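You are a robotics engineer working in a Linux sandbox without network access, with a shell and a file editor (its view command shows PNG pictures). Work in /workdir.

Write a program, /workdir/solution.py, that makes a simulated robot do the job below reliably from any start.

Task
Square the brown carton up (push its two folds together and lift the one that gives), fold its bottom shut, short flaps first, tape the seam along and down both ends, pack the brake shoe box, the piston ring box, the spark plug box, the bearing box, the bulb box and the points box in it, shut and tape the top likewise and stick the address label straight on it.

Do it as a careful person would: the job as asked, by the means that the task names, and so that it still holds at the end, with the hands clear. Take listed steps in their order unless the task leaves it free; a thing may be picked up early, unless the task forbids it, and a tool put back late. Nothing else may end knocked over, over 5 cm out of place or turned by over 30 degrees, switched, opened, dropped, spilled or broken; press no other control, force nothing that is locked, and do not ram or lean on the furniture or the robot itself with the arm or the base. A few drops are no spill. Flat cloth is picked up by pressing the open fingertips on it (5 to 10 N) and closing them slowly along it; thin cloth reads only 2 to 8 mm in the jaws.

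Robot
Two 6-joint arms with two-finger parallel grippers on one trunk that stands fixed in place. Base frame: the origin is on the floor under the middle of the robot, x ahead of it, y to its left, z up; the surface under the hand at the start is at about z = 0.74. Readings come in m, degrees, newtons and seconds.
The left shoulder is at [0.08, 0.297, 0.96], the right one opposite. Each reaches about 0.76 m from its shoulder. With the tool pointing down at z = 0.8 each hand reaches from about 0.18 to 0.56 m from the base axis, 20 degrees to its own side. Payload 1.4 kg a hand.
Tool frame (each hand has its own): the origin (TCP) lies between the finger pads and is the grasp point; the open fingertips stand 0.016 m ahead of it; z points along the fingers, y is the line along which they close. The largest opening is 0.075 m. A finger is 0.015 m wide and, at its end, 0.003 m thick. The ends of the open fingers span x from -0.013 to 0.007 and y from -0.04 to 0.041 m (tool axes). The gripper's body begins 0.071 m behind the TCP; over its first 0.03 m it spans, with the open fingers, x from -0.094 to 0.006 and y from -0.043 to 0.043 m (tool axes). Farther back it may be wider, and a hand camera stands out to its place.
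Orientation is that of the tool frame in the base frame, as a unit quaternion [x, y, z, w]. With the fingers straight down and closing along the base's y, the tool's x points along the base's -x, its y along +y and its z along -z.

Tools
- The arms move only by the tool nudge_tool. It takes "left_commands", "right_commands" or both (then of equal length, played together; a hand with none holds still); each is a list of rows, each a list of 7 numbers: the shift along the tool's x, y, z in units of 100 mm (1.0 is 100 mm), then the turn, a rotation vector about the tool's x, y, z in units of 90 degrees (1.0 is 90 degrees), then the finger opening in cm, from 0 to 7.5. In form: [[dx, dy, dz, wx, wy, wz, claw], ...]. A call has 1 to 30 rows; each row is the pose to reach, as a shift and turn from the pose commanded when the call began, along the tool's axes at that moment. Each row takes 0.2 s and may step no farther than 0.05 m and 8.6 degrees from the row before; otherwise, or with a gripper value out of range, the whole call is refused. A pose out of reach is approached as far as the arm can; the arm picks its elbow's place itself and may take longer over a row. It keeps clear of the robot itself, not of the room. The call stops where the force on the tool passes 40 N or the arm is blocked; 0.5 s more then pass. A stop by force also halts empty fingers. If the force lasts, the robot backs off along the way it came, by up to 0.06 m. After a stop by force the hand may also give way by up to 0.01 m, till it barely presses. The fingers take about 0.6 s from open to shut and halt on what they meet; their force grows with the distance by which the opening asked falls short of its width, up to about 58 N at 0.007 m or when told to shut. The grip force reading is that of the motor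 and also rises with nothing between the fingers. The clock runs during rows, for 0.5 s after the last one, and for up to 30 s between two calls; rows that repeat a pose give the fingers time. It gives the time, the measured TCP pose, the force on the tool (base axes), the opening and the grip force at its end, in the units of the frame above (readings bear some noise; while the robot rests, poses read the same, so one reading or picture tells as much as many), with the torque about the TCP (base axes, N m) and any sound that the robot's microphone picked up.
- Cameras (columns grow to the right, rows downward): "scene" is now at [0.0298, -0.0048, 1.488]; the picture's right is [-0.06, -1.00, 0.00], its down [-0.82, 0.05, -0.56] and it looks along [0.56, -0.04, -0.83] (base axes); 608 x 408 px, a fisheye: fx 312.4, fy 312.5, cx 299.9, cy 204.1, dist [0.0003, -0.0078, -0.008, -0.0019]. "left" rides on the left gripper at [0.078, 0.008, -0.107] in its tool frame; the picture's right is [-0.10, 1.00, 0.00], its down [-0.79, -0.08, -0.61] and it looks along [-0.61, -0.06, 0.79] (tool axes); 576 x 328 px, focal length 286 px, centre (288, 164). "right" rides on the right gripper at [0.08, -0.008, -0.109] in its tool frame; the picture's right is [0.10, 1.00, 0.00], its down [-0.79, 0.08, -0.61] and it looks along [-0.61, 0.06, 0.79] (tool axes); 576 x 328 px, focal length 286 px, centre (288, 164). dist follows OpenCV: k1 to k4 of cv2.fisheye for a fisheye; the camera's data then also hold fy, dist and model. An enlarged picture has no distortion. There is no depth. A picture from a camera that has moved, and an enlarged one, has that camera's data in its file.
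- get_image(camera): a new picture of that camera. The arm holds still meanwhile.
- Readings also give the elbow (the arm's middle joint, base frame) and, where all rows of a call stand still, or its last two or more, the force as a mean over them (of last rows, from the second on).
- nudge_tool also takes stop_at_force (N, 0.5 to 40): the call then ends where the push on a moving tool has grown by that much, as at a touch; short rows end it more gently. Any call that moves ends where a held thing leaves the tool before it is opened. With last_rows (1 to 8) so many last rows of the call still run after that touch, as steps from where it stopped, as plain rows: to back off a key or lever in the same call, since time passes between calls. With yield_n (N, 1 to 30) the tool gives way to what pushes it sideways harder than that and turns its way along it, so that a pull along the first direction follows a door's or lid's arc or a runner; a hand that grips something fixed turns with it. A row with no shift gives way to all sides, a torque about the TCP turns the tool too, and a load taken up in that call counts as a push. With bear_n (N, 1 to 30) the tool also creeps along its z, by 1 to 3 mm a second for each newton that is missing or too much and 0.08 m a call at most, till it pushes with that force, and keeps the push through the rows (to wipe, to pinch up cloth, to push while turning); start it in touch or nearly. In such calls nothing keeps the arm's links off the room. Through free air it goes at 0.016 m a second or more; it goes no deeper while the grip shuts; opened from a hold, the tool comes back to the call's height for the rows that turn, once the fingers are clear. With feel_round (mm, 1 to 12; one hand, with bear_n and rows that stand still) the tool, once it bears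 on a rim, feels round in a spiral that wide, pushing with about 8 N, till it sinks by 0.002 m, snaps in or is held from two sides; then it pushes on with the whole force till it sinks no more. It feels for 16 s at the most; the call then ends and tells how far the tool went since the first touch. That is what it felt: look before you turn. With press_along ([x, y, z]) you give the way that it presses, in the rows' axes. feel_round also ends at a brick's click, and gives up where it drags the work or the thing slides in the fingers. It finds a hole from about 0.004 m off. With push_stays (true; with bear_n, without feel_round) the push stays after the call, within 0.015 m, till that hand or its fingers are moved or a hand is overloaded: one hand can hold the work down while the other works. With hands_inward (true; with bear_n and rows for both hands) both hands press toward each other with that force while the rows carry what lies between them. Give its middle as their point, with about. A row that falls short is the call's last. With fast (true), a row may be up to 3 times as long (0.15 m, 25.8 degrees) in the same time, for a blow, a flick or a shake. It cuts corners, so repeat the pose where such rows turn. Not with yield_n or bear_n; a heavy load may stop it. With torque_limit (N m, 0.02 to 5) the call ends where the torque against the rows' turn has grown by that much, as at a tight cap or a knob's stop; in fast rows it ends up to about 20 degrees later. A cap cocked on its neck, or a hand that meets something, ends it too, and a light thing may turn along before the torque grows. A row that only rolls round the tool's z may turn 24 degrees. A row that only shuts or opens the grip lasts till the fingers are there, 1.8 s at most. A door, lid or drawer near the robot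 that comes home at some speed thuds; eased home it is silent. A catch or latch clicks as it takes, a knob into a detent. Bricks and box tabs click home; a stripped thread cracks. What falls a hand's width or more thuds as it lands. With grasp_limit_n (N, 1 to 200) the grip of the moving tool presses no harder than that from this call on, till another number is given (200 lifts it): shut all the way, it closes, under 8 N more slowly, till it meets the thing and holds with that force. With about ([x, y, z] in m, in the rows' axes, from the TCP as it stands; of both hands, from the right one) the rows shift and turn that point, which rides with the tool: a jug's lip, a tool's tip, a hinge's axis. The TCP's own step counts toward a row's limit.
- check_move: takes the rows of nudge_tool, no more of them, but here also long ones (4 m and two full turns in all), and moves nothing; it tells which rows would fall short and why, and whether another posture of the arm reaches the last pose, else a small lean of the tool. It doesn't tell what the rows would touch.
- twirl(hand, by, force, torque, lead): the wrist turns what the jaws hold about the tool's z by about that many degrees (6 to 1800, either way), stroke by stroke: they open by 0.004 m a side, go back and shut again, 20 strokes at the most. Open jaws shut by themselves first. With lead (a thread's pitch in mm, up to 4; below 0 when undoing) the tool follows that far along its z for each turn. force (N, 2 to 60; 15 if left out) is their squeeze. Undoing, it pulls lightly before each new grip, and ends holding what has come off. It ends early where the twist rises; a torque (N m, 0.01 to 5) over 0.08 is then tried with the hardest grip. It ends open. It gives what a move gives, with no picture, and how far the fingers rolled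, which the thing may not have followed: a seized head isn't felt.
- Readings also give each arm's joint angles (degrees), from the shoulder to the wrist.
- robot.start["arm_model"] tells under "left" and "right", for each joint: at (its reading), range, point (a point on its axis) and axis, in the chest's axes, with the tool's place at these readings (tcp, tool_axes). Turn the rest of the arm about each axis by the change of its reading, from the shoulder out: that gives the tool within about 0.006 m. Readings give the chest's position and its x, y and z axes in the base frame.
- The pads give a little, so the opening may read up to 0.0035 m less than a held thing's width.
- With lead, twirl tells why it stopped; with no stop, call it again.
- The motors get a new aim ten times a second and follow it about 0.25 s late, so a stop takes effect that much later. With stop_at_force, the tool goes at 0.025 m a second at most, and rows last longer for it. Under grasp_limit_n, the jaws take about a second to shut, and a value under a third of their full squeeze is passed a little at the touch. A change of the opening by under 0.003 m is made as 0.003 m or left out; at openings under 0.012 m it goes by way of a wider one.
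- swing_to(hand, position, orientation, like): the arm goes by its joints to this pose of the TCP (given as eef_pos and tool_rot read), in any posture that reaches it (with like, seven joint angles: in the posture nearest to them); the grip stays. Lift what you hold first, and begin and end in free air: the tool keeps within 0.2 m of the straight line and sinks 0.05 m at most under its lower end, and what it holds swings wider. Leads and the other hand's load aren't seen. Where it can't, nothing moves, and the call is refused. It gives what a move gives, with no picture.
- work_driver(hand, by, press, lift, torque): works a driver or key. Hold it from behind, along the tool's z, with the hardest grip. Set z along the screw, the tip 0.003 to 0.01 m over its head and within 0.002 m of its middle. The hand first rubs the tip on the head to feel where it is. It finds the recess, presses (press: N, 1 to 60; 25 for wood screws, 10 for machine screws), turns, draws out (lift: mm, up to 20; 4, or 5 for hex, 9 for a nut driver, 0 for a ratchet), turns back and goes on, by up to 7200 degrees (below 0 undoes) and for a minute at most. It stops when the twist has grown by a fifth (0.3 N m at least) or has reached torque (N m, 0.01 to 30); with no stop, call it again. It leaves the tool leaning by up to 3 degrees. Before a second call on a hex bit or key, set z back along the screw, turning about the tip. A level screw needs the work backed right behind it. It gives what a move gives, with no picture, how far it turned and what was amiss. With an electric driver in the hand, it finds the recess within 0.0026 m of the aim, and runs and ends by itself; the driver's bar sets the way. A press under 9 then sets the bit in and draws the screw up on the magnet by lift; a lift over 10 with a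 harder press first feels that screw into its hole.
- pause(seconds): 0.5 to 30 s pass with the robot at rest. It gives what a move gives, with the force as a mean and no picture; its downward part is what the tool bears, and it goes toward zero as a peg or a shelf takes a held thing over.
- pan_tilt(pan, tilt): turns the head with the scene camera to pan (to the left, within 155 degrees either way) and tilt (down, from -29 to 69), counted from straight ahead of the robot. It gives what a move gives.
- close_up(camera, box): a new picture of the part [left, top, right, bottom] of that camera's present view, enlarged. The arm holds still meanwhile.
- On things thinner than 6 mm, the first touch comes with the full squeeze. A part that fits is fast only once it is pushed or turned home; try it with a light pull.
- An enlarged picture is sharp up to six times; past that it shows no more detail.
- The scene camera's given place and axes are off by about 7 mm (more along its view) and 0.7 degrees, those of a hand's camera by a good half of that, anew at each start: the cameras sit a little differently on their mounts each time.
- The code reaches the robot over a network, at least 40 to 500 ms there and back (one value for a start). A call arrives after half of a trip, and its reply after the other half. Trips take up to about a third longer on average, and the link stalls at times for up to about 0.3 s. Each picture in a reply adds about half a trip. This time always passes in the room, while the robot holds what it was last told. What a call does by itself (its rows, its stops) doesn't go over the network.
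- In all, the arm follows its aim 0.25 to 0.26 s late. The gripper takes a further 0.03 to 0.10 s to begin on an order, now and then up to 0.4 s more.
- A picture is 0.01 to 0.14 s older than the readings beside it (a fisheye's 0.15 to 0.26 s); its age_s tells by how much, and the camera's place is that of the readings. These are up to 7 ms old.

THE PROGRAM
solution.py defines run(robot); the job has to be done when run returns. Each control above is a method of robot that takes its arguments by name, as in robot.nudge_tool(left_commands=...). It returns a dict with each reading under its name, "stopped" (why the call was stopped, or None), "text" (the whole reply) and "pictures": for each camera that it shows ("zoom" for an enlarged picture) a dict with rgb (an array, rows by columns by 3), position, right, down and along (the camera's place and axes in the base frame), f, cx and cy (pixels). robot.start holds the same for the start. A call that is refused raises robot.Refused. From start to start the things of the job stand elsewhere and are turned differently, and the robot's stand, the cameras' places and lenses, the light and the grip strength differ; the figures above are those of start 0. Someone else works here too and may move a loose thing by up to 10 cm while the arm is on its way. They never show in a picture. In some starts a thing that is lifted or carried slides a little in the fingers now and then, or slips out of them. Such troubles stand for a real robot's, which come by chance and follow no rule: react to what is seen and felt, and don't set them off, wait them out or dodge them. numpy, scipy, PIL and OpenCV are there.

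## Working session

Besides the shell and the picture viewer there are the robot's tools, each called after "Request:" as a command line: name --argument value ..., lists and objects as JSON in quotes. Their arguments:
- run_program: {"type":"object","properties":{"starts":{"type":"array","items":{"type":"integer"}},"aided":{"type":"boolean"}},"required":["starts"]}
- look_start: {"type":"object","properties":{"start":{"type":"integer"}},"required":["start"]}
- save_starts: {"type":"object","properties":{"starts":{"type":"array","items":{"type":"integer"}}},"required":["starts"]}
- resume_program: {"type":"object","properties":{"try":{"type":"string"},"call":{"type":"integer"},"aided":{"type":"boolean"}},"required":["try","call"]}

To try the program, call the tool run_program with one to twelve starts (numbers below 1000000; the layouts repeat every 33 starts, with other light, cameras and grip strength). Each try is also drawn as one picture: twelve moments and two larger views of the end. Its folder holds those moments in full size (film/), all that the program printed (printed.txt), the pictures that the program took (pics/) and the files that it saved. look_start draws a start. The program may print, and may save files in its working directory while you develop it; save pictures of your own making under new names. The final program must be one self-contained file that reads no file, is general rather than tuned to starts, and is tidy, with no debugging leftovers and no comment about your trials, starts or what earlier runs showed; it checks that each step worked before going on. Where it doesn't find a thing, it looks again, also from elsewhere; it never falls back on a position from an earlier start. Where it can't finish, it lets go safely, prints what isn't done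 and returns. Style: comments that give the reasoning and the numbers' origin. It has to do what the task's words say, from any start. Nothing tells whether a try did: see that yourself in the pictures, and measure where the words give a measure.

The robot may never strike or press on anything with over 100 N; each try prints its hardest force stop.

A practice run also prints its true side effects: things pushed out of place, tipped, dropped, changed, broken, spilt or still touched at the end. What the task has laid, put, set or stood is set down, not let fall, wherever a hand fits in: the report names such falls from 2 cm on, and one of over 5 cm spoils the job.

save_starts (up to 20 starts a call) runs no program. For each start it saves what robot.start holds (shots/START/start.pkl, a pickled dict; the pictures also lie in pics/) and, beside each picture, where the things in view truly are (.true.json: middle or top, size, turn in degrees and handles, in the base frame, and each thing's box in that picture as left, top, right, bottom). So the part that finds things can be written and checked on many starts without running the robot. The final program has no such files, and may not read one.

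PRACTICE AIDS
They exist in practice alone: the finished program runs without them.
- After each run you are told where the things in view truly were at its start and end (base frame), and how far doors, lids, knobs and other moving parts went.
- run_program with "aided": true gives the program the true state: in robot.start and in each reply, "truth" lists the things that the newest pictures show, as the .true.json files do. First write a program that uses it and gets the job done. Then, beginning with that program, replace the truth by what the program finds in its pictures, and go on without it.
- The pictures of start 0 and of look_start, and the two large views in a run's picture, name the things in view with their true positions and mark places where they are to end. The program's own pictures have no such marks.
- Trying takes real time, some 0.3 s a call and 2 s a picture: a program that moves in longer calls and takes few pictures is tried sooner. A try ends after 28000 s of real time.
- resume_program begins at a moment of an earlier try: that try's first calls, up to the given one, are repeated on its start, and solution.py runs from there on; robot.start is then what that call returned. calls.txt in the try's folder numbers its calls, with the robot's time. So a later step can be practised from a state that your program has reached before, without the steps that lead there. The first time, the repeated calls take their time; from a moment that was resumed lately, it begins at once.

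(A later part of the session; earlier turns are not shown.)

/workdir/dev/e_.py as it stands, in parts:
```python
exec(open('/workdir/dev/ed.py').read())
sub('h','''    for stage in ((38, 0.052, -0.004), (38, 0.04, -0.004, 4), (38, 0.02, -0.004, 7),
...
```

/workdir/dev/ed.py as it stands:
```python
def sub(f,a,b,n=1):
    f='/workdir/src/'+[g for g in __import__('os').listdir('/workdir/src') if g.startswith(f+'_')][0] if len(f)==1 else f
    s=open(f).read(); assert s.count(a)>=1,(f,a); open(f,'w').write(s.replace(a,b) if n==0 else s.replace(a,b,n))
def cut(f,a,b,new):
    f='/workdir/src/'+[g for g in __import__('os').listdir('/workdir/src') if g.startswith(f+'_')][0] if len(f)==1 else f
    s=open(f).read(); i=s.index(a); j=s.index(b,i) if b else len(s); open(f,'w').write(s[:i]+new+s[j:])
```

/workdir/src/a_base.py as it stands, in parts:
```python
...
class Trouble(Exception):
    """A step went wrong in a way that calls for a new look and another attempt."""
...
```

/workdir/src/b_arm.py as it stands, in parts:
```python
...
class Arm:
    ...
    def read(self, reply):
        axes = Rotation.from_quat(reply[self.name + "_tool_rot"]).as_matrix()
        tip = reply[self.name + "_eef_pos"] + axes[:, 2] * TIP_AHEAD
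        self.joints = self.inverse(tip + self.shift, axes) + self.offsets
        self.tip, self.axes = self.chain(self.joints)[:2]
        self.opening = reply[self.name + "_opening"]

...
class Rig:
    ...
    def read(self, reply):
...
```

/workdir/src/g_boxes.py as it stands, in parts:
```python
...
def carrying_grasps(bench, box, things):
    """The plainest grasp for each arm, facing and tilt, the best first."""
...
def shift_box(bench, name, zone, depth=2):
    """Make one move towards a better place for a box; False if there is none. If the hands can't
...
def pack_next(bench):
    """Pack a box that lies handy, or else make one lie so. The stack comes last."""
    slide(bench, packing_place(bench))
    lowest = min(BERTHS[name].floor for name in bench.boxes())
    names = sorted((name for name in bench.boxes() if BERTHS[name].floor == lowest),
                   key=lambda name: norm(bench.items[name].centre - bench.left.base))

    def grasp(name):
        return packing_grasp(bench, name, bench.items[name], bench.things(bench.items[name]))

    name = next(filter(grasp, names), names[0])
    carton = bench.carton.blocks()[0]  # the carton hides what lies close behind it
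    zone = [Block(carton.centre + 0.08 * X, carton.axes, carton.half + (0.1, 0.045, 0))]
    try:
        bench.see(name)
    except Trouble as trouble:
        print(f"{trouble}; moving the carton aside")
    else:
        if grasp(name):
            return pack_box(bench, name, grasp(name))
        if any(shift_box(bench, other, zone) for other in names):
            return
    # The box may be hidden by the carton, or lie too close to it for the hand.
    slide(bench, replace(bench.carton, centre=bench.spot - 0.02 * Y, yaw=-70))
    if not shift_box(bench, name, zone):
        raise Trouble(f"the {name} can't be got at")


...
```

```bash
cd /workdir/dev; cat > s2.py <<'EOF'
exec(open('/workdir/dev/ed.py').read())
sub('g','''        if any(shift_box(bench, other, zone) for other in names):
            return
''','''        if any(shift_box(bench, other, zone) for other in names):
            return
        if not carrying_grasps(bench, bench.items[name], bench.fixtures):
            raise Trouble(f"the {name} is out of reach")
''')
EOF
python s2.py; cat ../src/a_base.py ../src/b_arm.py
```

```text
"""Set up a flat carton, tape its bottom, pack six boxes, tape its top and label it.

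The head camera finds every thing by fitting a model of it to an enlarged picture. Every step is
looked at afterwards and done again if it did not take. The arms are soft, so a force is applied
by aiming past the contact by what the joints give under that force.
Units: metres, degrees, newtons. Positions are in the base frame unless a comment says otherwise.
"""
from contextlib import suppress
from dataclasses import dataclass, field, replace
from functools import lru_cache
from itertools import product

import cv2
import numpy as np
from scipy.ndimage import binary_closing, binary_fill_holes
from scipy.optimize import least_squares
from scipy.spatial.distance import cdist
from scipy.spatial.transform import Rotation

# --------------------------------------------------------------------------------------- geometry

X, Y, Z = np.eye(3)
FLAT = np.array([1.0, 1.0, 0.0])  # multiplying by this drops the height
DOWN = np.diag([-1.0, 1.0, -1.0])  # tool pointing down, jaws closing along y, camera at the back
TABLE = 0.74


class Trouble(Exception):
    """A step went wrong in a way that calls for a new look and another attempt."""


def vec(*parts):
    return np.array(parts, float)


def norm(v):
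    return np.linalg.norm(v, axis=-1)


def unit(v):
    return v / np.linalg.norm(v, axis=-1, keepdims=True)


def lerp(a, b, t):
    return np.asarray(a, float) * (1 - t) + np.asarray(b, float) * t


def cos(deg):
    return np.cos(np.radians(deg))


def sin(deg):
    return np.sin(np.radians(deg))


def heading(deg):
    return vec(cos(deg), sin(deg), 0)


def bearing(v):
    return np.degrees(np.arctan2(v[..., 1], v[..., 0]))


def wrap(deg, period=360):
    return (deg + period / 2) % period - period / 2


def rot(axis, deg):
    """Rotation matrix about an axis; an array of angles gives a stack of them."""
    x, y, z = unit(axis)
    k = np.array([[0, -z, y], [z, 0, -x], [-y, x, 0]])
    a = np.radians(np.asarray(deg, float))[..., None, None]
    return np.eye(3) + np.sin(a) * k + (1 - np.cos(a)) * (k @ k)


def turn_between(a, b):
    """Rotation vector in degrees, in the axes of a, that turns a into b."""
    return Rotation.from_matrix(a.T @ b).as_rotvec(degrees=True)


def turned(rotvec):
    return Rotation.from_rotvec(rotvec, degrees=True).as_matrix()


def frame(z, y):
    """Axes with the given z, and y as near to the given one as it can be."""
    z = unit(z)
    x = unit(np.cross(y, z))
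    return np.column_stack([x, np.cross(z, x), z])


def tilted(towards, tilt, roll):
    """Tool axes: tilted from straight down towards a bearing, then rolled about the fingers."""
    return rot(Z, towards) @ rot(Y, -tilt) @ DOWN @ rot(Z, roll)


@dataclass
class Block:
    """A cuboid. Spheres, here and below, are arrays whose last axis is x, y, z, radius."""

    centre: np.ndarray
    axes: np.ndarray
    half: np.ndarray

    def gap(self, spheres):
        d = np.abs((spheres[..., :3] - self.centre) @ self.axes) - self.half
        return norm(np.maximum(d, 0)) + np.minimum(d.max(-1), 0) - spheres[..., 3]

    def corners(self):
        return self.centre + grid(*[(-1, 1)] * 3).T * self.half @ self.axes.T

    def blocks(self):
        return [self]

    def parts(self):
        return [self.corners()]

    def points(self, counts=(5, 3, 2)):
        """A lattice of points that fills it, as spheres without a radius."""
        lattice = grid(*(np.linspace(-1, 1, n) for n in counts)).T
        return np.c_[self.centre + lattice * self.half @ self.axes.T, np.zeros(len(lattice))]


def placed(spheres, origin, axes):
    """Spheres given in a frame, in the frame around it."""
    return np.c_[origin + spheres[:, :3] @ axes.T, spheres[:, 3]]


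def grid(*values):
    """All combinations of the given values: one array for each argument."""
    return np.array(list(product(*values)), float).T


# ------------------------------------------------------------------------------------------- arms

# Joint ranges and link lengths are those of robot.start["arm_model"], less 2 degrees at each stop.
# The elbow (third joint) is straight at 13.8 degrees; bent to 24, it costs only 2 mm of reach.
JOINT_LOW = vec(-146, -86, 24, -86, 4, -116)
JOINT_HIGH = vec(171, 116, 173, 86, 176, 116)
UPPER_ARM, FOREARM, FOREARM_KINK, WRIST_LINK = 0.264, 0.25224, 13.761, 0.074
TIP_AHEAD = 0.016  # the fingertips stand this far ahead of the TCP
TIP_TO_WRIST = vec(-0.044, 0, -0.1823)  # in tool axes
STIFFNESS = vec(80, 80, 80, 10, 10, 10)  # N m per radian: how the joints give under a steady push
WIDE, FULL_GRIP = 0.075, 200  # the largest opening; the grasp limit that stands for none
TOOL_DOWN = vec(0, 25, 105, 50, 90, 0)  # a posture in the middle of the work
STAND = Block(np.zeros(3), np.eye(3), vec(0.182, 0.45, 0.862))  # check_move keeps the hands out
FINGER_SPHERES, LINK_SPHERES = 42, 14  # of an arm's spheres, the first so many and the last
ARMS_APART = 0.06  # the robot stops a hand that comes within about 0.03 of the other arm's links


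def slack(q):
    """Degrees left to the nearest joint stop; negative if a posture can't be taken."""
    return np.minimum(q - JOINT_LOW, JOINT_HIGH - q).min(-1)


@lru_cache
def hand_spheres(opening, camera_side):
    """The gripper in tool axes about the fingertips: wedge fingers, body, wrist, camera stalk."""
    spheres = []
    for z, back, thick in ((0, -0.006, 0.003), (-0.012, -0.015, 0.004), (-0.024, -0.025, 0.006),
                           (-0.036, -0.035, 0.01), (-0.049, -0.048, 0.014), (-0.061, -0.07, 0.019),
                           (-0.072, -0.094, 0.023)):
        spheres += [(x, side * (opening / 2 + thick), z, 0)
                    for x in np.linspace(back, 0.006, 3) for side in (-1, 1)]
    for x, side in product((-0.094, -0.044, 0.006), (-1, 0, 1)):
        spheres += [(x, side * max(0.043, opening / 2 + 0.026), -0.082, 0),
                    (x, side * 0.043, -0.111, 0)]
    spheres += [(-0.044, 0, z, 0.03) for z in (-0.096, -0.126, -0.151)]
    spheres += [(0.086, 0.008 * camera_side, -0.138, 0.0135),
                (0.05, 0, -0.14, 0.007), (0.02, 0, -0.14, 0.007)]
    return np.array(spheres)


@dataclass
class Goal:
    """Where the fingertips are wanted, the opening (None keeps it), and the force to exert."""

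    tip: np.ndarray
    axes: np.ndarray
    jaws: float = None
    push: np.ndarray = field(default_factory=lambda: np.zeros(3))

    def moved(self, by, **changes):
        return replace(self, tip=self.tip + by, **changes)


@dataclass
class Load:
    """What a hand holds, in tool axes about the fingertips."""

    name: str
    thing: object
    source: object = None  # the thing as it lay before, in the base frame
    width: float = 0.0  # between the jaws
    weight: float = 0.0
    contact: np.ndarray = field(default_factory=lambda: np.zeros(3))  # where a push acts


class Arm:
    """Kinematics and state of one arm. Poses are those of the point between the fingertips."""

    def __init__(self, name):
        self.name = name
        self.side = 1 if name == "left" else -1
        self.base = vec(0.06, 0.3 * self.side, 0.96)
        self.flange = np.array([[1, 0, 0], [0, 0, -self.side], [0, self.side, 0]], float)
        self.trim = np.zeros(3)  # added to every aim, against friction and sag
        self.offsets, self.shift = np.zeros(6), np.zeros(3)  # true minus read: joints, base
        self.load = None
        self.tip = self.axes = self.joints = self.opening = None  # readings
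        self.aim = self.sent = None  # the goal last asked for, and the pose sent for it

    def calibrate(self, offsets, shift):
        """Take joint offsets into account. The readings are nearly right with the tool pointing
        down, so the base is shifted to make up for the offsets there, and then by shift more."""
        self.offsets, self.shift = offsets, np.zeros(3)
        self.shift = shift + self.chain(TOOL_DOWN, raw=True)[0] - self.chain(TOOL_DOWN)[0]

    def read(self, reply):
        axes = Rotation.from_quat(reply[self.name + "_tool_rot"]).as_matrix()
        tip = reply[self.name + "_eef_pos"] + axes[:, 2] * TIP_AHEAD
        self.joints = self.inverse(tip + self.shift, axes) + self.offsets
        self.tip, self.axes = self.chain(self.joints)[:2]
        self.opening = reply[self.name + "_opening"]

    def resync(self):
        """After a stop of either arm the robot takes the measured pose for the commanded one."""
        jaws = self.aim.jaws if self.aim else self.opening
        self.aim = Goal(self.tip, self.axes, jaws)
        self.sent = Goal(*self.chain(self.joints, raw=True)[:2], jaws)
        self.trim = np.zeros(3)

    def with_jaws(self, goal):
        return replace(goal, jaws=self.aim.jaws) if goal.jaws is None else goal

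    def chain(self, q, raw=False):
        """For joint readings (one set or a stack): tip, tool axes, joint points and joint axes.
        With raw, as the robot itself reckons them."""
        base = self.base if raw else self.base + self.shift
        q = np.moveaxis(q if raw else q + self.offsets, -1, 0)
        swivel = rot(Z, -self.side * q[0])
        up, across = swivel[..., 2], swivel[..., 1]
        upper, fore, link = (swivel @ rot(Y, a) for a in
                             (q[1], q[1] + q[2] - FOREARM_KINK, q[1] + q[2] + q[3]))
        shoulder = base + 0.02 * swivel[..., 0]
        elbow = shoulder + UPPER_ARM * upper[..., 2]
        cuff = elbow + FOREARM * fore[..., 2]
        wrist = cuff + WRIST_LINK * link[..., 2]
        axes = link @ rot(X, -self.side * q[4]) @ self.flange @ rot(Z, -self.side * q[5])
        points = [base + 0 * wrist, shoulder, elbow, cuff, wrist, wrist]
        hinges = [-self.side * up, across, across, across, -self.side * link[..., 0],
                  -self.side * axes[..., 2]]
        return wrist - axes @ TIP_TO_WRIST, axes, np.stack(points, -2), np.stack(hinges, -2)

    def inverse(self, tip, axes):
        """Joint readings for a pose or a stack. Out of reach, the elbow comes out below its range."""
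        reach = tip + axes @ TIP_TO_WRIST - self.base - self.shift
        swivel = bearing(reach)
        local = rot(Z, -swivel) @ axes
        pitch = np.degrees(np.arctan2(local[..., 0, 2], local[..., 2, 2]))
        out = norm(reach[..., :2]) - 0.02 - WRIST_LINK * sin(pitch)
        up = reach[..., 2] - WRIST_LINK * cos(pitch)
        bend = (out**2 + up**2 - UPPER_ARM**2 - FOREARM**2) / (2 * UPPER_ARM * FOREARM)
        elbow = np.degrees(np.arccos(np.clip(bend, -1, 1)))
        lift = np.degrees(np.arctan2(out, up)
                          - np.arctan2(FOREARM * sin(elbow), UPPER_ARM + FOREARM * cos(elbow)))
        elbow = elbow + FOREARM_KINK - 170 * np.maximum(0, bend - 1)
        wrist = np.degrees(np.arccos(np.clip(-self.side * local[..., 1, 2], -1, 1)))
        roll = bearing((rot(Y, -pitch) @ local)[..., 0, :])
        return np.stack([-self.side * swivel, lift, elbow, wrap(pitch - lift - elbow), wrist,
                         self.side * roll], -1) - self.offsets

    def solve(self, tip, axes):
        """Joint angles within range. If need be the tool leans, so that the tip stays on target."""
        q = self.inverse(tip, axes)
        start = np.clip(q, JOINT_LOW, JOINT_HIGH)
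        if np.array_equal(q, start):
            return q

        def miss(joints):
            there, held, _, _ = self.chain(joints)
            return np.r_[(there - tip) * 1e4, turn_between(axes, held)]  # 1 mm counts as 10 degrees

        return least_squares(miss, start, bounds=(JOINT_LOW - 1e-6, JOINT_HIGH + 1e-6), xtol=1e-4).x

    def command(self, goal):
        """The pose to send, so that the soft joints end up at the goal and exert its push."""
        q = self.solve(goal.tip + self.trim, goal.axes)
        tip, axes, points, hinges = self.chain(q)
        forces = [(tip, goal.push)]
        if self.load:
            forces = [(tip + axes @ self.load.contact, goal.push),
                      (tip + axes @ self.load.thing.centre, Z * self.load.weight)]
        torque = sum((hinges * np.cross(at - points, force)).sum(1) for at, force in forces)
        q = np.clip(q + np.degrees(torque / STIFFNESS), JOINT_LOW, JOINT_HIGH)
        return Goal(*self.chain(q, raw=True)[:2], goal.jaws)

    def spheres(self, q, opening=None):
        """The hand, its load and the links, for one or more postures."""
        tip, axes, points, hinges = self.chain(q)
        hand = hand_spheres(self.aim.jaws if opening is None else opening, self.side)
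        if self.load:
            hand = np.vstack([hand, self.load.thing.points()])
        _, shoulder, elbow, cuff, wrist, _ = np.moveaxis(points, -2, 0)
        bend = elbow + 0.06 * np.cross(unit(cuff - elbow), hinges[..., 2, :])  # the forearm's kink
        links = [wrist, wrist + hinges[..., 4, :] * self.side * 0.05, cuff, elbow]
        links += [lerp(a, b, t) for a, b in ((cuff, bend), (elbow, shoulder))
                  for t in (0.2, 0.4, 0.6, 0.8, 1)]
        centres = np.concatenate([tip[..., None, :] + hand[:, :3] @ np.swapaxes(axes, -1, -2),
                                  np.stack(links, -2)], -2)
        radii = np.r_[hand[:, 3], 0.035, 0.035, [0.046] * 7, [0.05] * 5]
        return np.concatenate([centres, centres[..., :1] * 0 + radii[:, None]], -1)

    def contact(self, pose=None):
        """The working point (the fingertips, or that of a held tool) in a pose or as read."""
        pose = pose or self
        return pose.tip + pose.axes @ self.load.contact if self.load else pose.tip

    def holding(self, place):
        """The goal that brings what is held to a place."""
        axes = place.axes @ self.load.thing.axes.T
        return Goal(place.centre - axes @ self.load.thing.centre, axes, 0)

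    def holds(self):
        """The pads give, so the opening reads up to 3.5 mm less than the width."""
        return -0.007 < self.opening - self.load.width < 0.004

    def correct(self, along=np.eye(3), gain=0.7):
        """Trim away the present position error along those directions in which nothing touches."""
        error = self.contact(self.aim) - self.contact()
        for direction in along:
            self.trim = self.trim + gain * direction * np.clip(error @ direction, -0.012, 0.012)
        self.trim = np.clip(self.trim, -0.02, 0.02)
        return max(abs(error @ direction) for direction in along)


class Rig:
    """Both arms: straight moves in contact, and planned moves through free air."""

    def __init__(self, robot):
        self.robot = robot
        self.left, self.right = self.arms = Arm("left"), Arm("right")
        self.heard = []
        self.adrift = False
        self.random = np.random.default_rng(0)
        self.read(robot.start)
        for arm in self.arms:
            arm.resync()

    def read(self, reply):
        if "left_eef_pos" in reply:
            for arm in self.arms:
                arm.read(reply)
        for line in reply["text"].splitlines():
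            if line.startswith("heard:"):
                self.heard += line[6:].replace(",", " ").split()
        return reply

    def pause(self, seconds):
        self.read(self.robot.pause(seconds=seconds))

    def anchor(self, arm):
        """Rows are relative, and a stop leaves their origin some mm in doubt. This move is not."""
        pose = arm.sent
        self.read(self.robot.swing_to(
            hand=arm.name, position=(pose.tip - TIP_AHEAD * pose.axes[:, 2]).tolist(),
            orientation=Rotation.from_matrix(pose.axes).as_quat().tolist()))

    def send(self, poses, **options):
        """Play lists of poses {arm: [Goal]} together, split into the rows and calls allowed."""
        rows = {arm: [arm.sent] for arm in poses}
        for k in range(len(next(iter(poses.values())))):
            legs = {arm: (rows[arm][-1], poses[arm][k]) for arm in poses}
            count = max(steps(*leg, 0.035, 7.5) for leg in legs.values())
            for arm, leg in legs.items():
                rows[arm] += [blend(*leg, (i + 1) / count) for i in range(count)]
        for first in range(1, len(next(iter(rows.values()))), 30):
            commands = {arm.name + "_commands": [row(arm.sent, p) for p in path[first:first + 30]]
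                        for arm, path in rows.items()}
            reply = self.read(self.robot.nudge_tool(**commands, **options))
            for arm, path in rows.items():
                arm.sent = path[first:first + 30][-1]
            if reply["stopped"] or "out of reach" in reply["text"]:
                for arm in self.arms:
                    arm.resync()
                self.adrift = True
                raise Trouble(reply["stopped"] or "a pose was out of reach")

    def move(self, paths, step=0.02, turn=6, hold=0, **options):
        """Straight lines through {arm: goal or list of goals}; step and turn are per 0.2 s row."""
        paths = {arm: path if isinstance(path, list) else [path] for arm, path in paths.items()}
        poses = {arm: [] for arm in paths}
        for goals in zip(*paths.values()):
            goals = [arm.with_jaws(goal) for arm, goal in zip(paths, goals)]
            count = max(steps(arm.aim, goal, step, turn) for arm, goal in zip(paths, goals))
            for arm, goal in zip(paths, goals):
                poses[arm] += [arm.command(blend(arm.aim, goal, (i + 1) / count))
                               for i in range(count)]
                arm.aim = goal
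        self.send({arm: path + path[-1:] * hold for arm, path in poses.items()}, **options)

    def settle(self, *arms, within=0.0015):
        """Trim the arms onto their aims; they have to be in free air."""
        for _ in range(4):
            if max(arm.correct() for arm in arms) < within:
                break
            self.move({arm: arm.aim for arm in arms}, hold=1)

    def grip(self, arms, force):
        """A row lasts until the fingers are there only if it changes nothing else."""
        self.move({arm: [arm.aim, replace(arm.aim, jaws=0)] for arm in arms}, hold=3,
                  grasp_limit_n=force)

    def release(self, arms, opening):
        self.move({arm: replace(arm.aim, jaws=opening) for arm in arms}, hold=4,
                  grasp_limit_n=FULL_GRIP)

    def other(self, arm):
        return self.right if arm is self.left else self.left

    def clearance(self, arm, q, things, opening=None):
        return self.gaps(arm, q, things, opening).min(0)

    def gaps(self, arm, q, things, opening):
        """The arm's distances to the table, each of the things, its stand and the other arm."""
        body = arm.spheres(q, opening)
        hand = body[..., :-LINK_SPHERES, :]
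        gaps = [body[..., 2] - body[..., 3] - TABLE] + [thing.gap(body) for thing in things]
        gaps.append(STAND.gap(hand[..., :len(hand_spheres(0, arm.side)), :]))
        gaps.append(norm(hand[..., :2]) - hand[..., 3] - 0.09)  # the head's mast
        gaps.append(norm(hand[..., :2] - arm.base[:2]) - hand[..., 3] - 0.075)  # own shoulder
        gaps.append(apart(body, self.other(arm).spheres(self.other(arm).joints)[::2]))
        return np.array([gap.min(-1) for gap in gaps])

    def route(self, arm, start, end, things, opening):
        """Postures from start to end that keep 2 cm off everything and 6 cm off the other arm, or
        less near the two ends."""
        ends = np.array([start, end])
        tips, gaps = arm.chain(ends)[0], self.gaps(arm, ends, things, opening)
        margins = np.r_[[0.02] * (len(gaps) - 1), ARMS_APART][:, None]

        def free(*corners):
            q = np.vstack([np.linspace(a, b, int(abs(b - a).max() / 2.5) + 2)
                           for a, b in zip(corners, corners[1:])])
            needed = (gaps[:, None] - 0.003 + 0.2 * cdist(arm.chain(q)[0], tips)).min(-1)
            return (self.gaps(arm, q, things, opening) >= np.minimum(needed, margins)).all()

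        if free(start, end):
            return [start, end]
        # Grow a random tree from either end, each node kept as the path that leads to it.
        trees = [[[start]], [[end]]]
        for k in range(2000):
            own, other = trees[k % 2], trees[1 - k % 2]
            path = own[self.random.integers(len(own))]
            q = np.clip(path[-1] + self.random.normal(0, 1, 6) * vec(9, 9, 9, 12, 12, 15),
                        JOINT_LOW, JOINT_HIGH)
            if free(path[-1], q):
                own.append(path + [q])
                nearest = min(other, key=lambda p: norm(p[-1] - q))
                if free(q, nearest[-1]):
                    return tightened((own[-1] + nearest[::-1])[::-1 if k % 2 else 1], free)
        raise Trouble(f"no free way for the {arm.name} arm")

    def way(self, arm, goal, things):
        """One posture a row on the way to a goal, no part of the hand faster than 0.14 m/s."""
        start, end = arm.solve(arm.aim.tip, arm.aim.axes), arm.solve(goal.tip, goal.axes)
        route = self.route(arm, start, end, things, max(goal.jaws, arm.aim.jaws))
        postures = []
        for a, b in zip(route, route[1:]):
            swept = norm(np.diff(arm.spheres(np.linspace(a, b, 5))[..., :3], axis=0)).sum(0).max()
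            count = int(max(swept / 0.028, abs(b - a).max() / 7)) + 1
            postures += list(np.linspace(a, b, count + 1)[1:])
        return postures

    def travel(self, goals, things):
        """Go to {arm: goal} through free air; both at once unless they would come near each other."""
        goals = {arm: arm.with_jaws(goal) for arm, goal in goals.items()}
        ways = {arm: self.way(arm, goal, things) for arm, goal in goals.items()}
        count = max(map(len, ways.values())) + 1
        ways = {arm: way + way[-1:] * (count - len(way)) for arm, way in ways.items()}
        if len(ways) == 2:
            bodies = zip(*(arm.spheres(np.array(way)) for arm, way in ways.items()))
            gaps = [apart(a, b).min() for a, b in bodies]
            if min(gaps) < min(ARMS_APART, gaps[0], gaps[-1]) - 0.003:
                for arm, goal in goals.items():
                    self.travel({arm: goal}, things)
                return
        for arm, goal in goals.items():
            arm.aim, arm.trim = goal, np.zeros(3)
        self.send({arm: [arm.command(Goal(*arm.chain(q)[:2], arm.aim.jaws)) for q in way]
                   for arm, way in ways.items()})


def tightened(path, free):
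    """A path with its needless corners left out, and the others drawn in, joint by joint."""
    for share in (1, 0.5, 0.25):
        for k in range(len(path) - 2, 0, -1):
            before, after = path[k - 1], path[k + 1]
            if free(before, after):
                del path[k]
                continue
            for joint in np.eye(6):
                nearer = lerp(path[k], (before + after) / 2, share * joint)
                if free(before, nearer, after):
                    path[k] = nearer
    return path


def apart(spheres, others):
    """Distances between two arms, less 0.012 for the parts that the spheres leave out."""
    distances = cdist(spheres[..., :3].reshape(-1, 3), others[:, :3]) - others[:, 3]
    return distances.min(1).reshape(spheres.shape[:-1]) - spheres[..., 3] - 0.012


def steps(a, b, step, turn):
    """How many rows it takes from one goal to the next; a force builds up by 3 N a row."""
    return int(max(norm(b.tip - a.tip) / step, norm(turn_between(a.axes, b.axes)) / turn,
                   norm(b.push - a.push) / 3) - 1e-6) + 1


def blend(a, b, t):
    return Goal(lerp(a.tip, b.tip, t), a.axes @ turned(turn_between(a.axes, b.axes) * t), b.jaws,
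                lerp(a.push, b.push, t))


def row(origin, pose):
    """A pose as a row of nudge_tool: the TCP's shift in 0.1 m, the turn in 90 degrees, cm."""
    shift = pose.tip - origin.tip - (pose.axes[:, 2] - origin.axes[:, 2]) * TIP_AHEAD
    return [*(shift @ origin.axes * 10).tolist(),
            *(turn_between(origin.axes, pose.axes) / 90).tolist(),
            float(np.clip(pose.jaws, 0, WIDE) * 100)]
```

```bash
cd /workdir/dev; cat ../src/i_tape.py ../src/j_label.py
```

```text
# ------------------------------------------------------------------------------------------- tape

GUN_TILTS, TAPING_TILT = np.arange(0, 41, 5), 15  # of the fingers on the handle


def gun_grasps(gun, reverse, tilts):
    """Fingertip points and tool axes on the handle, from above.

    The gun lies pointing away from the robot, and can only be taken with the hand's body towards
    the roller. To tape, the wrist needs the reverse grasp; so the gun is parked crosswise, where
    both are in reach, and taken anew. With the body over the roll, the hand has to keep back.
    """
    axes = rot(Y, -np.asarray(tilts, float)) @ DOWN @ rot(Z, 180 * reverse)
    along = [-0.046 if reverse else np.interp(tilt, (0, 25), (-0.066, -0.048)) for tilt in tilts]
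    return gun.origin + grid(along, [-0.016], [-0.021]).T @ gun.axes.T, gun.axes @ axes


def gun_ease(bench, gun, reverse, things):
    tilts = [TAPING_TILT] if reverse else GUN_TILTS
    return bench.ease_from_above(bench.right, *gun_grasps(gun, reverse, tilts), things, 0.06)


def parking_room(bench, gun, things):
    """How far a lying gun keeps from the things, the turning carton and the table's edge."""
    spheres = gun.points()
    return min(min(thing.gap(spheres).min() for thing in things),
               (norm(spheres[:, :2] - bench.spot[:2]) - spheres[:, 3]).min() - 0.14,
               gun.centre[0] - bench.eyes.edge - 0.04)


def parking_place(bench):
    """A place for the gun, out of the carton's way, where both grasps are in reach."""
    things = bench.things(bench.items[GUN], bench.carton)
    here, options = gun_ease(bench, bench.items[GUN], False, things), []
    for x, y, yaw in grid(np.arange(bench.eyes.edge + 0.02, bench.eyes.edge + 0.22, 0.015),
                          np.arange(-0.4, -0.12, 0.015), range(-110, -39, 5)).T:
        gun = Gun(vec(x, y, Gun.HEIGHT), rot(Z, yaw))
        if (room := parking_room(bench, gun, things)) > 0:
            ease = min(np.minimum(here, gun_ease(bench, gun, False, things)).max(),
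                       gun_ease(bench, gun, True, things)[0])
            options.append((min(ease, 1.3) + min(room / 0.03, 1.3) + min(ease, room / 0.02, 1), gun))
    if not options:
        raise Trouble("there is no room to park the tape gun")
    return max(options, key=lambda option: option[0])[1]


def take_gun(bench, reverse, tilt):
    arm, gun = bench.right, bench.items[GUN]
    (tip,), (axes,) = gun_grasps(gun, reverse, [tilt])
    bench.descend(arm, GUN, Goal(tip, axes, 0.06))
    gripped = (gun.at(Gun.GRIP) - arm.tip) @ axes * (1, 0, 1)  # the jaws centre the handle
    held = Gun(gripped - axes.T @ gun.axes @ Gun.GRIP, axes.T @ gun.axes)
    bench.lift(arm, Load(GUN, held, gun, Gun.HANDLE, Gun.WEIGHT, held.at(Gun.ROLLER)), FULL_GRIP)


def move_gun(bench, place):
    """Carry the gun to a place, with the hand's body over the roll."""
    gun = bench.items[GUN]
    ease = np.minimum(*(gun_ease(bench, at, False, bench.things(gun)) for at in (gun, place)))
    take_gun(bench, False, GUN_TILTS[np.argmax(np.minimum(ease, 1) - 0.005 * abs(GUN_TILTS - 20))])
    bench.gun_home = bench.gun_home or gun
    bench.put_down(bench.right, place)
    bench.rest()
    if shifted(place, bench.see(GUN), 0.025, 12, 360):
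        raise Trouble("the tape gun is not where it was put")


class Seam:
    """Taping one seam, from its far end (on the right) to its near one. Places are those of the
    roller's axle: along the seam from its middle, and above the hinges.

    The tape takes only under more than 3 N, and parts where it is not pressed on for 4 cm. Along
    the seam the arm gives by 17 mm a newton, so a roller that was pressed round a corner would
    shoot ahead. It is therefore pressed on up to each corner, lifted round it and pressed on again.
    """

    RADIUS = Gun.ROLLER_RADIUS

    def __init__(self, bench):
        self.rig, self.arm, self.carton = bench.rig, bench.right, bench.carton
        self.along = self.above = None  # as last read
        self.start = self.top = None  # as read with the roller on the far wall, and on the top
        self.laid = None  # where the tape was last heard to take on the top
        self.on_wall, self.on_top = 5.5, 8  # N; downwards, more is lost to friction in the joints

    def goal(self, along, above, lean=0):
        """The gun stands on its roller, with the handle leaning forwards."""
        axes = self.carton.axes @ rot(X, -lean) @ np.column_stack([-Z, -Y, -X])
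        return self.arm.holding(Gun(self.carton.at(0, along, above) - axes @ Gun.ROLLER, axes))

    def roll(self, along, above, lean=0, forward=0, down=0, step=0.006, hold=0):
        arm, (across, ahead, _) = self.arm, self.carton.axes.T
        free = [across] + [ahead] * (not forward) + [Z] * (not down)
        arm.trim = sum(direction * (direction @ arm.trim) for direction in free)
        goal = replace(self.goal(along, above, lean), push=forward * ahead - down * Z)
        self.rig.move({arm: goal}, step=step, turn=3, hold=hold)
        _, self.along, self.above = (arm.contact() - self.carton.at(0, 0, 0)) @ self.carton.axes
        if not down or self.above > above - 0.01:  # or else it has dropped over the edge
            arm.correct(free, gain=0.5)

    def hover(self, along, above, lean=0):
        for _ in range(4):
            self.roll(along, above, lean, step=0.012, hold=1)
            if max(abs(self.along - along), abs(self.above - above)) < 0.004:
                break

    def listen(self, may_snap=False):
        """Tape that sticks is heard to rip off the roll, and to snap if it parts."""
        heard, self.rig.heard = self.rig.heard, []
        if "rip" not in heard or "snap" in heard and not may_snap:
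            self.break_off()

    def break_off(self):
        """Give this strip up, and cut it while the left hand still holds the carton."""
        arm = self.arm
        away = self.carton.axes @ (vec(-0.06, -0.025, 0.11) if self.along < 0 else vec(-0.02, 0, 0.13))
        arm.trim = np.zeros(3)
        self.rig.move({arm: [Goal(arm.tip + by, arm.aim.axes) for by in (0, away)]}, step=0.012)
        raise Trouble("the tape has not been laid in one piece")

    def feel(self):
        """The roller's place is in doubt by over 1 cm. So it runs up the far wall, too lightly
        for the tape to take, until the wall gives out."""
        self.roll(-LONG - 0.045, -0.03, step=0.015, hold=1)
        self.start = -LONG - self.RADIUS
        for _ in range(2):
            self.roll(self.start, -0.028, forward=1.6, step=0.0025, hold=2)
            self.start = self.along
        for above in np.arange(-0.018, 0.045, 0.004):
            self.roll(self.start, above, forward=1.6)
            if self.above < -0.008:
                self.start = self.along
            elif (over := min(self.along - self.start, self.RADIUS)) > 0.004:
                corner = self.above - np.sqrt(over * (2 * self.RADIUS - over))
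                self.top = corner + 0.003 + self.RADIUS  # the long flaps lie on the wall's edge
                return
        raise Trouble("the roller does not find the carton's edge")

    def press_harder(self):
        self.on_wall, self.on_top = min(self.on_wall + 1.5, 8.5), min(self.on_top + 2, 14)

    def up_far_wall(self):
        """Each end is 0.045 long: just short of the end that comes up from the other seam. The
        tape is heard every 2 cm; where it falls silent, the roller goes back and presses harder."""
        level = self.top - self.RADIUS
        for _ in range(3):
            self.roll(self.start - 0.01, self.above)
            self.hover(self.start - 0.008, level - 0.042)
            self.roll(self.start, level - 0.042, forward=self.on_wall, hold=2)
            self.rig.heard = []
            for depth in (0.034, 0.026, 0.019, 0.013, 0.011):
                if self.above < level - 0.015:
                    self.roll(self.start, level - depth, forward=self.on_wall)
            if "rip" in self.rig.heard:
                break
            self.press_harder()
        self.listen(may_snap=True)

    def along_top(self, along, lean, lighter=0.0):
        count = self.rig.heard.count("rip")
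        for _ in range(3):
            self.roll(along, self.top, lean, down=self.on_top - lighter)
            if self.above > self.top - 0.004:
                self.top = self.above
            if self.rig.heard.count("rip") > count:
                self.laid = self.along
            if self.along < self.laid + 0.029 or self.above < self.top - 0.008:
                return
            self.press_harder()
            self.roll(self.laid, self.top, lean, down=self.on_top)
        self.break_off()

    def to_middle(self):
        self.roll(self.start - 0.003, self.above)
        self.hover(self.start - 0.003, self.top + 0.01)
        self.hover(self.start + 0.022, self.top + 0.008)
        self.roll(self.start + 0.023, self.top, down=self.on_top, hold=1)
        self.laid, self.top = self.along, self.above
        for along in np.linspace(self.start + 0.04, 0, 5):
            self.along_top(along, np.interp(along, (-0.1, 0), (0, 5)))
        self.listen()

    def over_near_edge(self):
        """The handle leans ever farther forwards, so that the roller can reach down the near wall;
        at 54 degrees the side plate would lift it off the top. For the edge it feels its way."""
        last = self.start + 2 * LONG - 0.015
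        for along in np.linspace(0.015, last, 5):
            self.along_top(along, 5 + 38 * along / last)
        for along in np.arange(last + 0.005, last + 0.07, 0.005):
            if self.above > self.top - 0.01:
                self.along_top(along, 43, lighter=2.5)
        self.listen()

    def down_near_wall(self):
        level = self.top - self.RADIUS
        self.hover(self.along + 0.003, level - 0.014, 46)
        self.roll(self.along, level - 0.014, 48, forward=-self.on_wall, hold=1)
        end = self.along
        self.roll(end, level - 0.03, 54, forward=-self.on_wall, step=0.004)
        if "snap" in self.rig.heard:
            self.break_off()
        for depth in (0.039, 0.044, 0.046):
            if self.above > level - 0.042:
                self.roll(end, level - depth, 54, forward=-self.on_wall, step=0.004)
        for away in np.arange(0.004, 0.13, 0.02):  # drawn away by 0.1, the tape is cut
            self.roll(end + away, level - 0.048 + 0.3 * away, 54 - 300 * away)
        if not {"rip", "snap"} <= set(self.rig.heard):
            self.break_off()


def lay_tape(bench):
    """Run the tape up the far end wall, along the seam and down the near one, and cut it."""
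    rig, left, right = bench.rig, bench.left, bench.right
    carton = bench.see_carton()
    seam = Seam(bench)

    def straddle(along, above, jaws, force=0):
        return Goal(carton.at(0, along, 0.003 + above), carton.axes @ tilted(-90, 42, 0), jaws,
                    -force * Z)

    def steady(out, above, force=0):
        return Goal(carton.at(0.052 + out, 0.03, 0.003 + above), tilted(-85, 49, -118), 0, -force * Z)

    bench.go({right: seam.goal(-LONG - 0.05, 0.035)})
    bench.check_hold(right)
    gripped = right.load
    held = bench.eyes.seek("the tape gun", bench.eyes.held_gun, right, gripped.thing)
    right.load = replace(gripped, thing=held, contact=held.at(Gun.ROLLER))
    # The open left hand straddles the seam and presses both long flaps shut.
    bench.approach({left: straddle(0.06, 0.08, WIDE)})
    rig.move({left: [straddle(0.06, 0.05, WIDE), straddle(0.06, 0, WIDE, 10)]}, step=0.008, hold=2)
    rig.move({left: straddle(0.06, 0, 0.035, 14)}, hold=5)
    bench.carton = replace(carton, flaps=np.full(4, 90.0))
    seam.feel()
    seam.up_far_wall()
    seam.to_middle()
    # The tape now holds the flaps; the left hand moves aside and holds the carton instead.
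    rig.move({left: [straddle(0.06, 0, 0.035), straddle(0.11, 0.04, 0.035)]}, step=0.012)
    rig.move({left: straddle(0.11, 0.04, 0).moved(0.08 * carton.axes[:, 0])})
    bench.go({left: steady(0.02, 0.04)})
    rig.move({left: [steady(0, 0), steady(0, 0, 17)]}, step=0.008)
    seam.over_near_edge()
    seam.down_near_wall()
    rig.move({left: [steady(0, 0.005), steady(0.06, 0.05)]}, step=0.012)
    seam.roll(LONG + 0.1, 0.06, 10, step=0.02)
    if norm(turn_between(gripped.thing.axes, held.axes)) < 7:  # so much may be the wrist's error
        right.load = gripped
    bench.rest(left)


def tape(bench):
    # So placed, the seam's far end is in reach, and at its near end the hand passes the trunk.
    slide(bench, replace(bench.carton, centre=bench.spot,
                         yaw=np.interp(bench.spot[0], (0.41, 0.45), (63, 59))))
    gun = bench.see(GUN)
    if not bench.gun_home or gun_ease(bench, gun, True, bench.things(gun))[0] < 0.3:
        move_gun(bench, parking_place(bench))
    take_gun(bench, True, TAPING_TILT)
    lay_tape(bench)
    bench.put_down(bench.right, bench.right.load.source)
    bench.rest()
    if not bench.eyes.seam_taped(bench.see_carton()):
        raise Trouble("the tape does not cover the seam")
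    bench.carton = replace(bench.carton, flaps=np.full(4, 90.0), taped=True)


def return_gun(bench):
    if shifted(bench.gun_home, bench.see(GUN), 0.025, 12, 360):
        move_gun(bench, bench.gun_home)


# ------------------------------------------------------------------------------------------ label

LABEL_INSET = 0.04  # from the label's middle to the fingertips, on its free end
LABEL_BEARING = 32  # over the carton, the right hand can hold its fingers nearly level this way


def label_spot(carton, along, above):
    """A point over the half of the top that is to bear the label, the one nearer the right arm."""
    return carton.at(-0.028, along, above)


def see_top(bench):
    """The shut carton. Its two ends are alike; take it with its y axis towards the robot."""
    carton = bench.see_carton()
    carton.yaw = 145 + wrap(carton.yaw - 145, 180)
    return carton


def drawn_off(label):
    """How far the hand draws the label: up and back along it, but never much towards the wall."""
    return 0.12 * Z - 0.1 * heading(min(yaw_of(label), 10))


def label_grasp(bench, swing):
    """Find the label. The jaws go above and below the end that overhangs the feeder, the fingers
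    dipping as little as may be and swung aside for reach: gives that grasp and its swing, which
    is kept near the given one."""
    eyes = bench.eyes
    label = bench.label = eyes.seek("the label", eyes.label, bench.label.centre, LABEL_HEIGHT)
    bench.feeder = feeder_of(label)
    inwards = label.axes[:, 0]
    tip = label.centre - LABEL_INSET * inwards
    swings, dips = grid(range(-65, 11, 5), (30, 34, 38))
    axes = label.axes @ rot(Y, dips) @ rot(Z, swings) @ frame(X, Z)
    ease = np.min([bench.ease(bench.right, tip + by, axes, bench.things(bench.feeder), 0.03)
                   for by in (0, -0.035 * inwards, drawn_off(label))], 0)
    if ease.max() < 0:
        raise Trouble("the hand can't get at the label")
    merit = np.interp(ease, (0, 0.2, 2), (-0.5, 0.2, 2), left=-np.inf)
    best = np.argmax(merit - 0.02 * abs(swings - swing) - 0.05 * dips)
    return Goal(tip, axes[best], 0.022), swings[best]


def take_label(bench):
    """Turn the carton to suit the grasp, pinch the label and draw it off its feeder."""
    rig, arm, eyes = bench.rig, bench.right, bench.eyes
    _, swing = label_grasp(bench, 0)
    slide(bench, replace(bench.carton, centre=np.maximum(bench.spot, 0.43 * X),
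                         yaw=90 + LABEL_BEARING - swing))
    grasp, label = label_grasp(bench, swing)[0], bench.label
    inwards = label.axes[:, 0]
    bench.go({arm: grasp.moved(0.06 * Z - 0.035 * inwards, jaws=0.03)})
    rig.move({arm: grasp.moved(-0.035 * inwards, jaws=0.03)}, step=0.015)
    rig.settle(arm)
    for back in (0, 0.005, 0.01):
        for _ in range(2):
            rig.move({arm: grasp.moved(-back * inwards)}, step=0.008, hold=1)
            arm.correct()
        rig.grip([arm], 20)
        if arm.opening < 0.003:  # or else the jaws have the feeder's lip as well
            break
        rig.release([arm], grasp.jaws)
    else:
        rig.move({arm: grasp.moved(-0.035 * inwards)}, step=0.008)
        raise Trouble("the label can't be taken without its feeder")
    arm.load = Load(LABEL, Block(0.03 * Z, grasp.axes.T @ label.axes, vec(0.055, 0.04, 0.03)))
    rig.move({arm: arm.aim.moved(drawn_off(label))}, step=0.008)
    bench.rest(arm)
    if (seen := eyes.label(label.centre, LABEL_HEIGHT)) and not shifted(label, seen, 0.04, 20):
        arm.load = None
        raise Trouble("the label has stayed on its feeder")


def on_label(carton, along, above, force=0):
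    return Goal(label_spot(carton, along, above), tilted(-45, 45, -60), 0, -force * Z)


def lay_label(bench):
    """Lay the label on the top, its long side along the seam; the left hand pins it there."""
    rig, left, right, carton = bench.rig, bench.left, bench.right, see_top(bench)
    axes = rot(Z, carton.yaw - 90) @ right.load.thing.axes.T

    def lay(along, above):
        return Goal(label_spot(carton, along, above), axes)

    bench.approach({right: lay(0.025, 0.095)})
    # The free end droops and touches first; the hand comes down along the arc of the paper.
    rig.move({right: [lay(0.025, 0.07), lay(0.035, 0.05), lay(0.045, 0.025), lay(0.05, 0.01)]},
             step=0.008, hold=1)
    right.load = None
    try:
        bench.go({left: on_label(carton, -0.035, 0.05)})
        rig.move({left: [on_label(carton, -0.035, 0.003, force) for force in (0, 5)]},
                 step=0.01, hold=2)
    finally:
        bench.let_go(right, 0.01)
    rig.move({right: lay(0.085, 0.014)}, step=0.005)
    rig.move({right: lay(0.15, 0.05)}, step=0.012)
    bench.rest(right)
    rig.move({left: [on_label(carton, -0.035, above) for above in (0.003, 0.06)]}, step=0.01)
    bench.rest()


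def stick_label(bench):
    """Take the label, lay it and press it on, going on from wherever an earlier go has left off."""
    rig, left, eyes = bench.rig, bench.left, bench.eyes
    if not bench.right.load and not eyes.label(bench.see_carton().centre, bench.carton.top + CARD):
        take_label(bench)
    if bench.right.load:
        lay_label(bench)
    carton = see_top(bench)
    label = eyes.seek("the label", eyes.label, carton.centre, carton.top + CARD)
    middle = (label.centre - carton.centre) @ carton.axes[:, 1]
    bench.approach({left: on_label(carton, middle, 0.05)})
    for along in middle + vec(0, 0.04, -0.04):  # spot by spot; wiping would drag the label along
        stages = ((0.02, 0), (0.003, 0), (0.003, 6))
        rig.move({left: [on_label(carton, along, *stage) for stage in stages]}, step=0.01, hold=2)
        rig.move({left: [on_label(carton, along, *stage) for stage in stages[1::-1]]}, step=0.01)
    rig.move({left: left.aim.moved(0.04 * Z)})
    bench.rest()
    label = eyes.seek("the label", eyes.label, carton.centre, carton.top + CARD)
    if abs(wrap(yaw_of(label) - carton.yaw, 90)) > 8:
        print("The label is not straight.")
```

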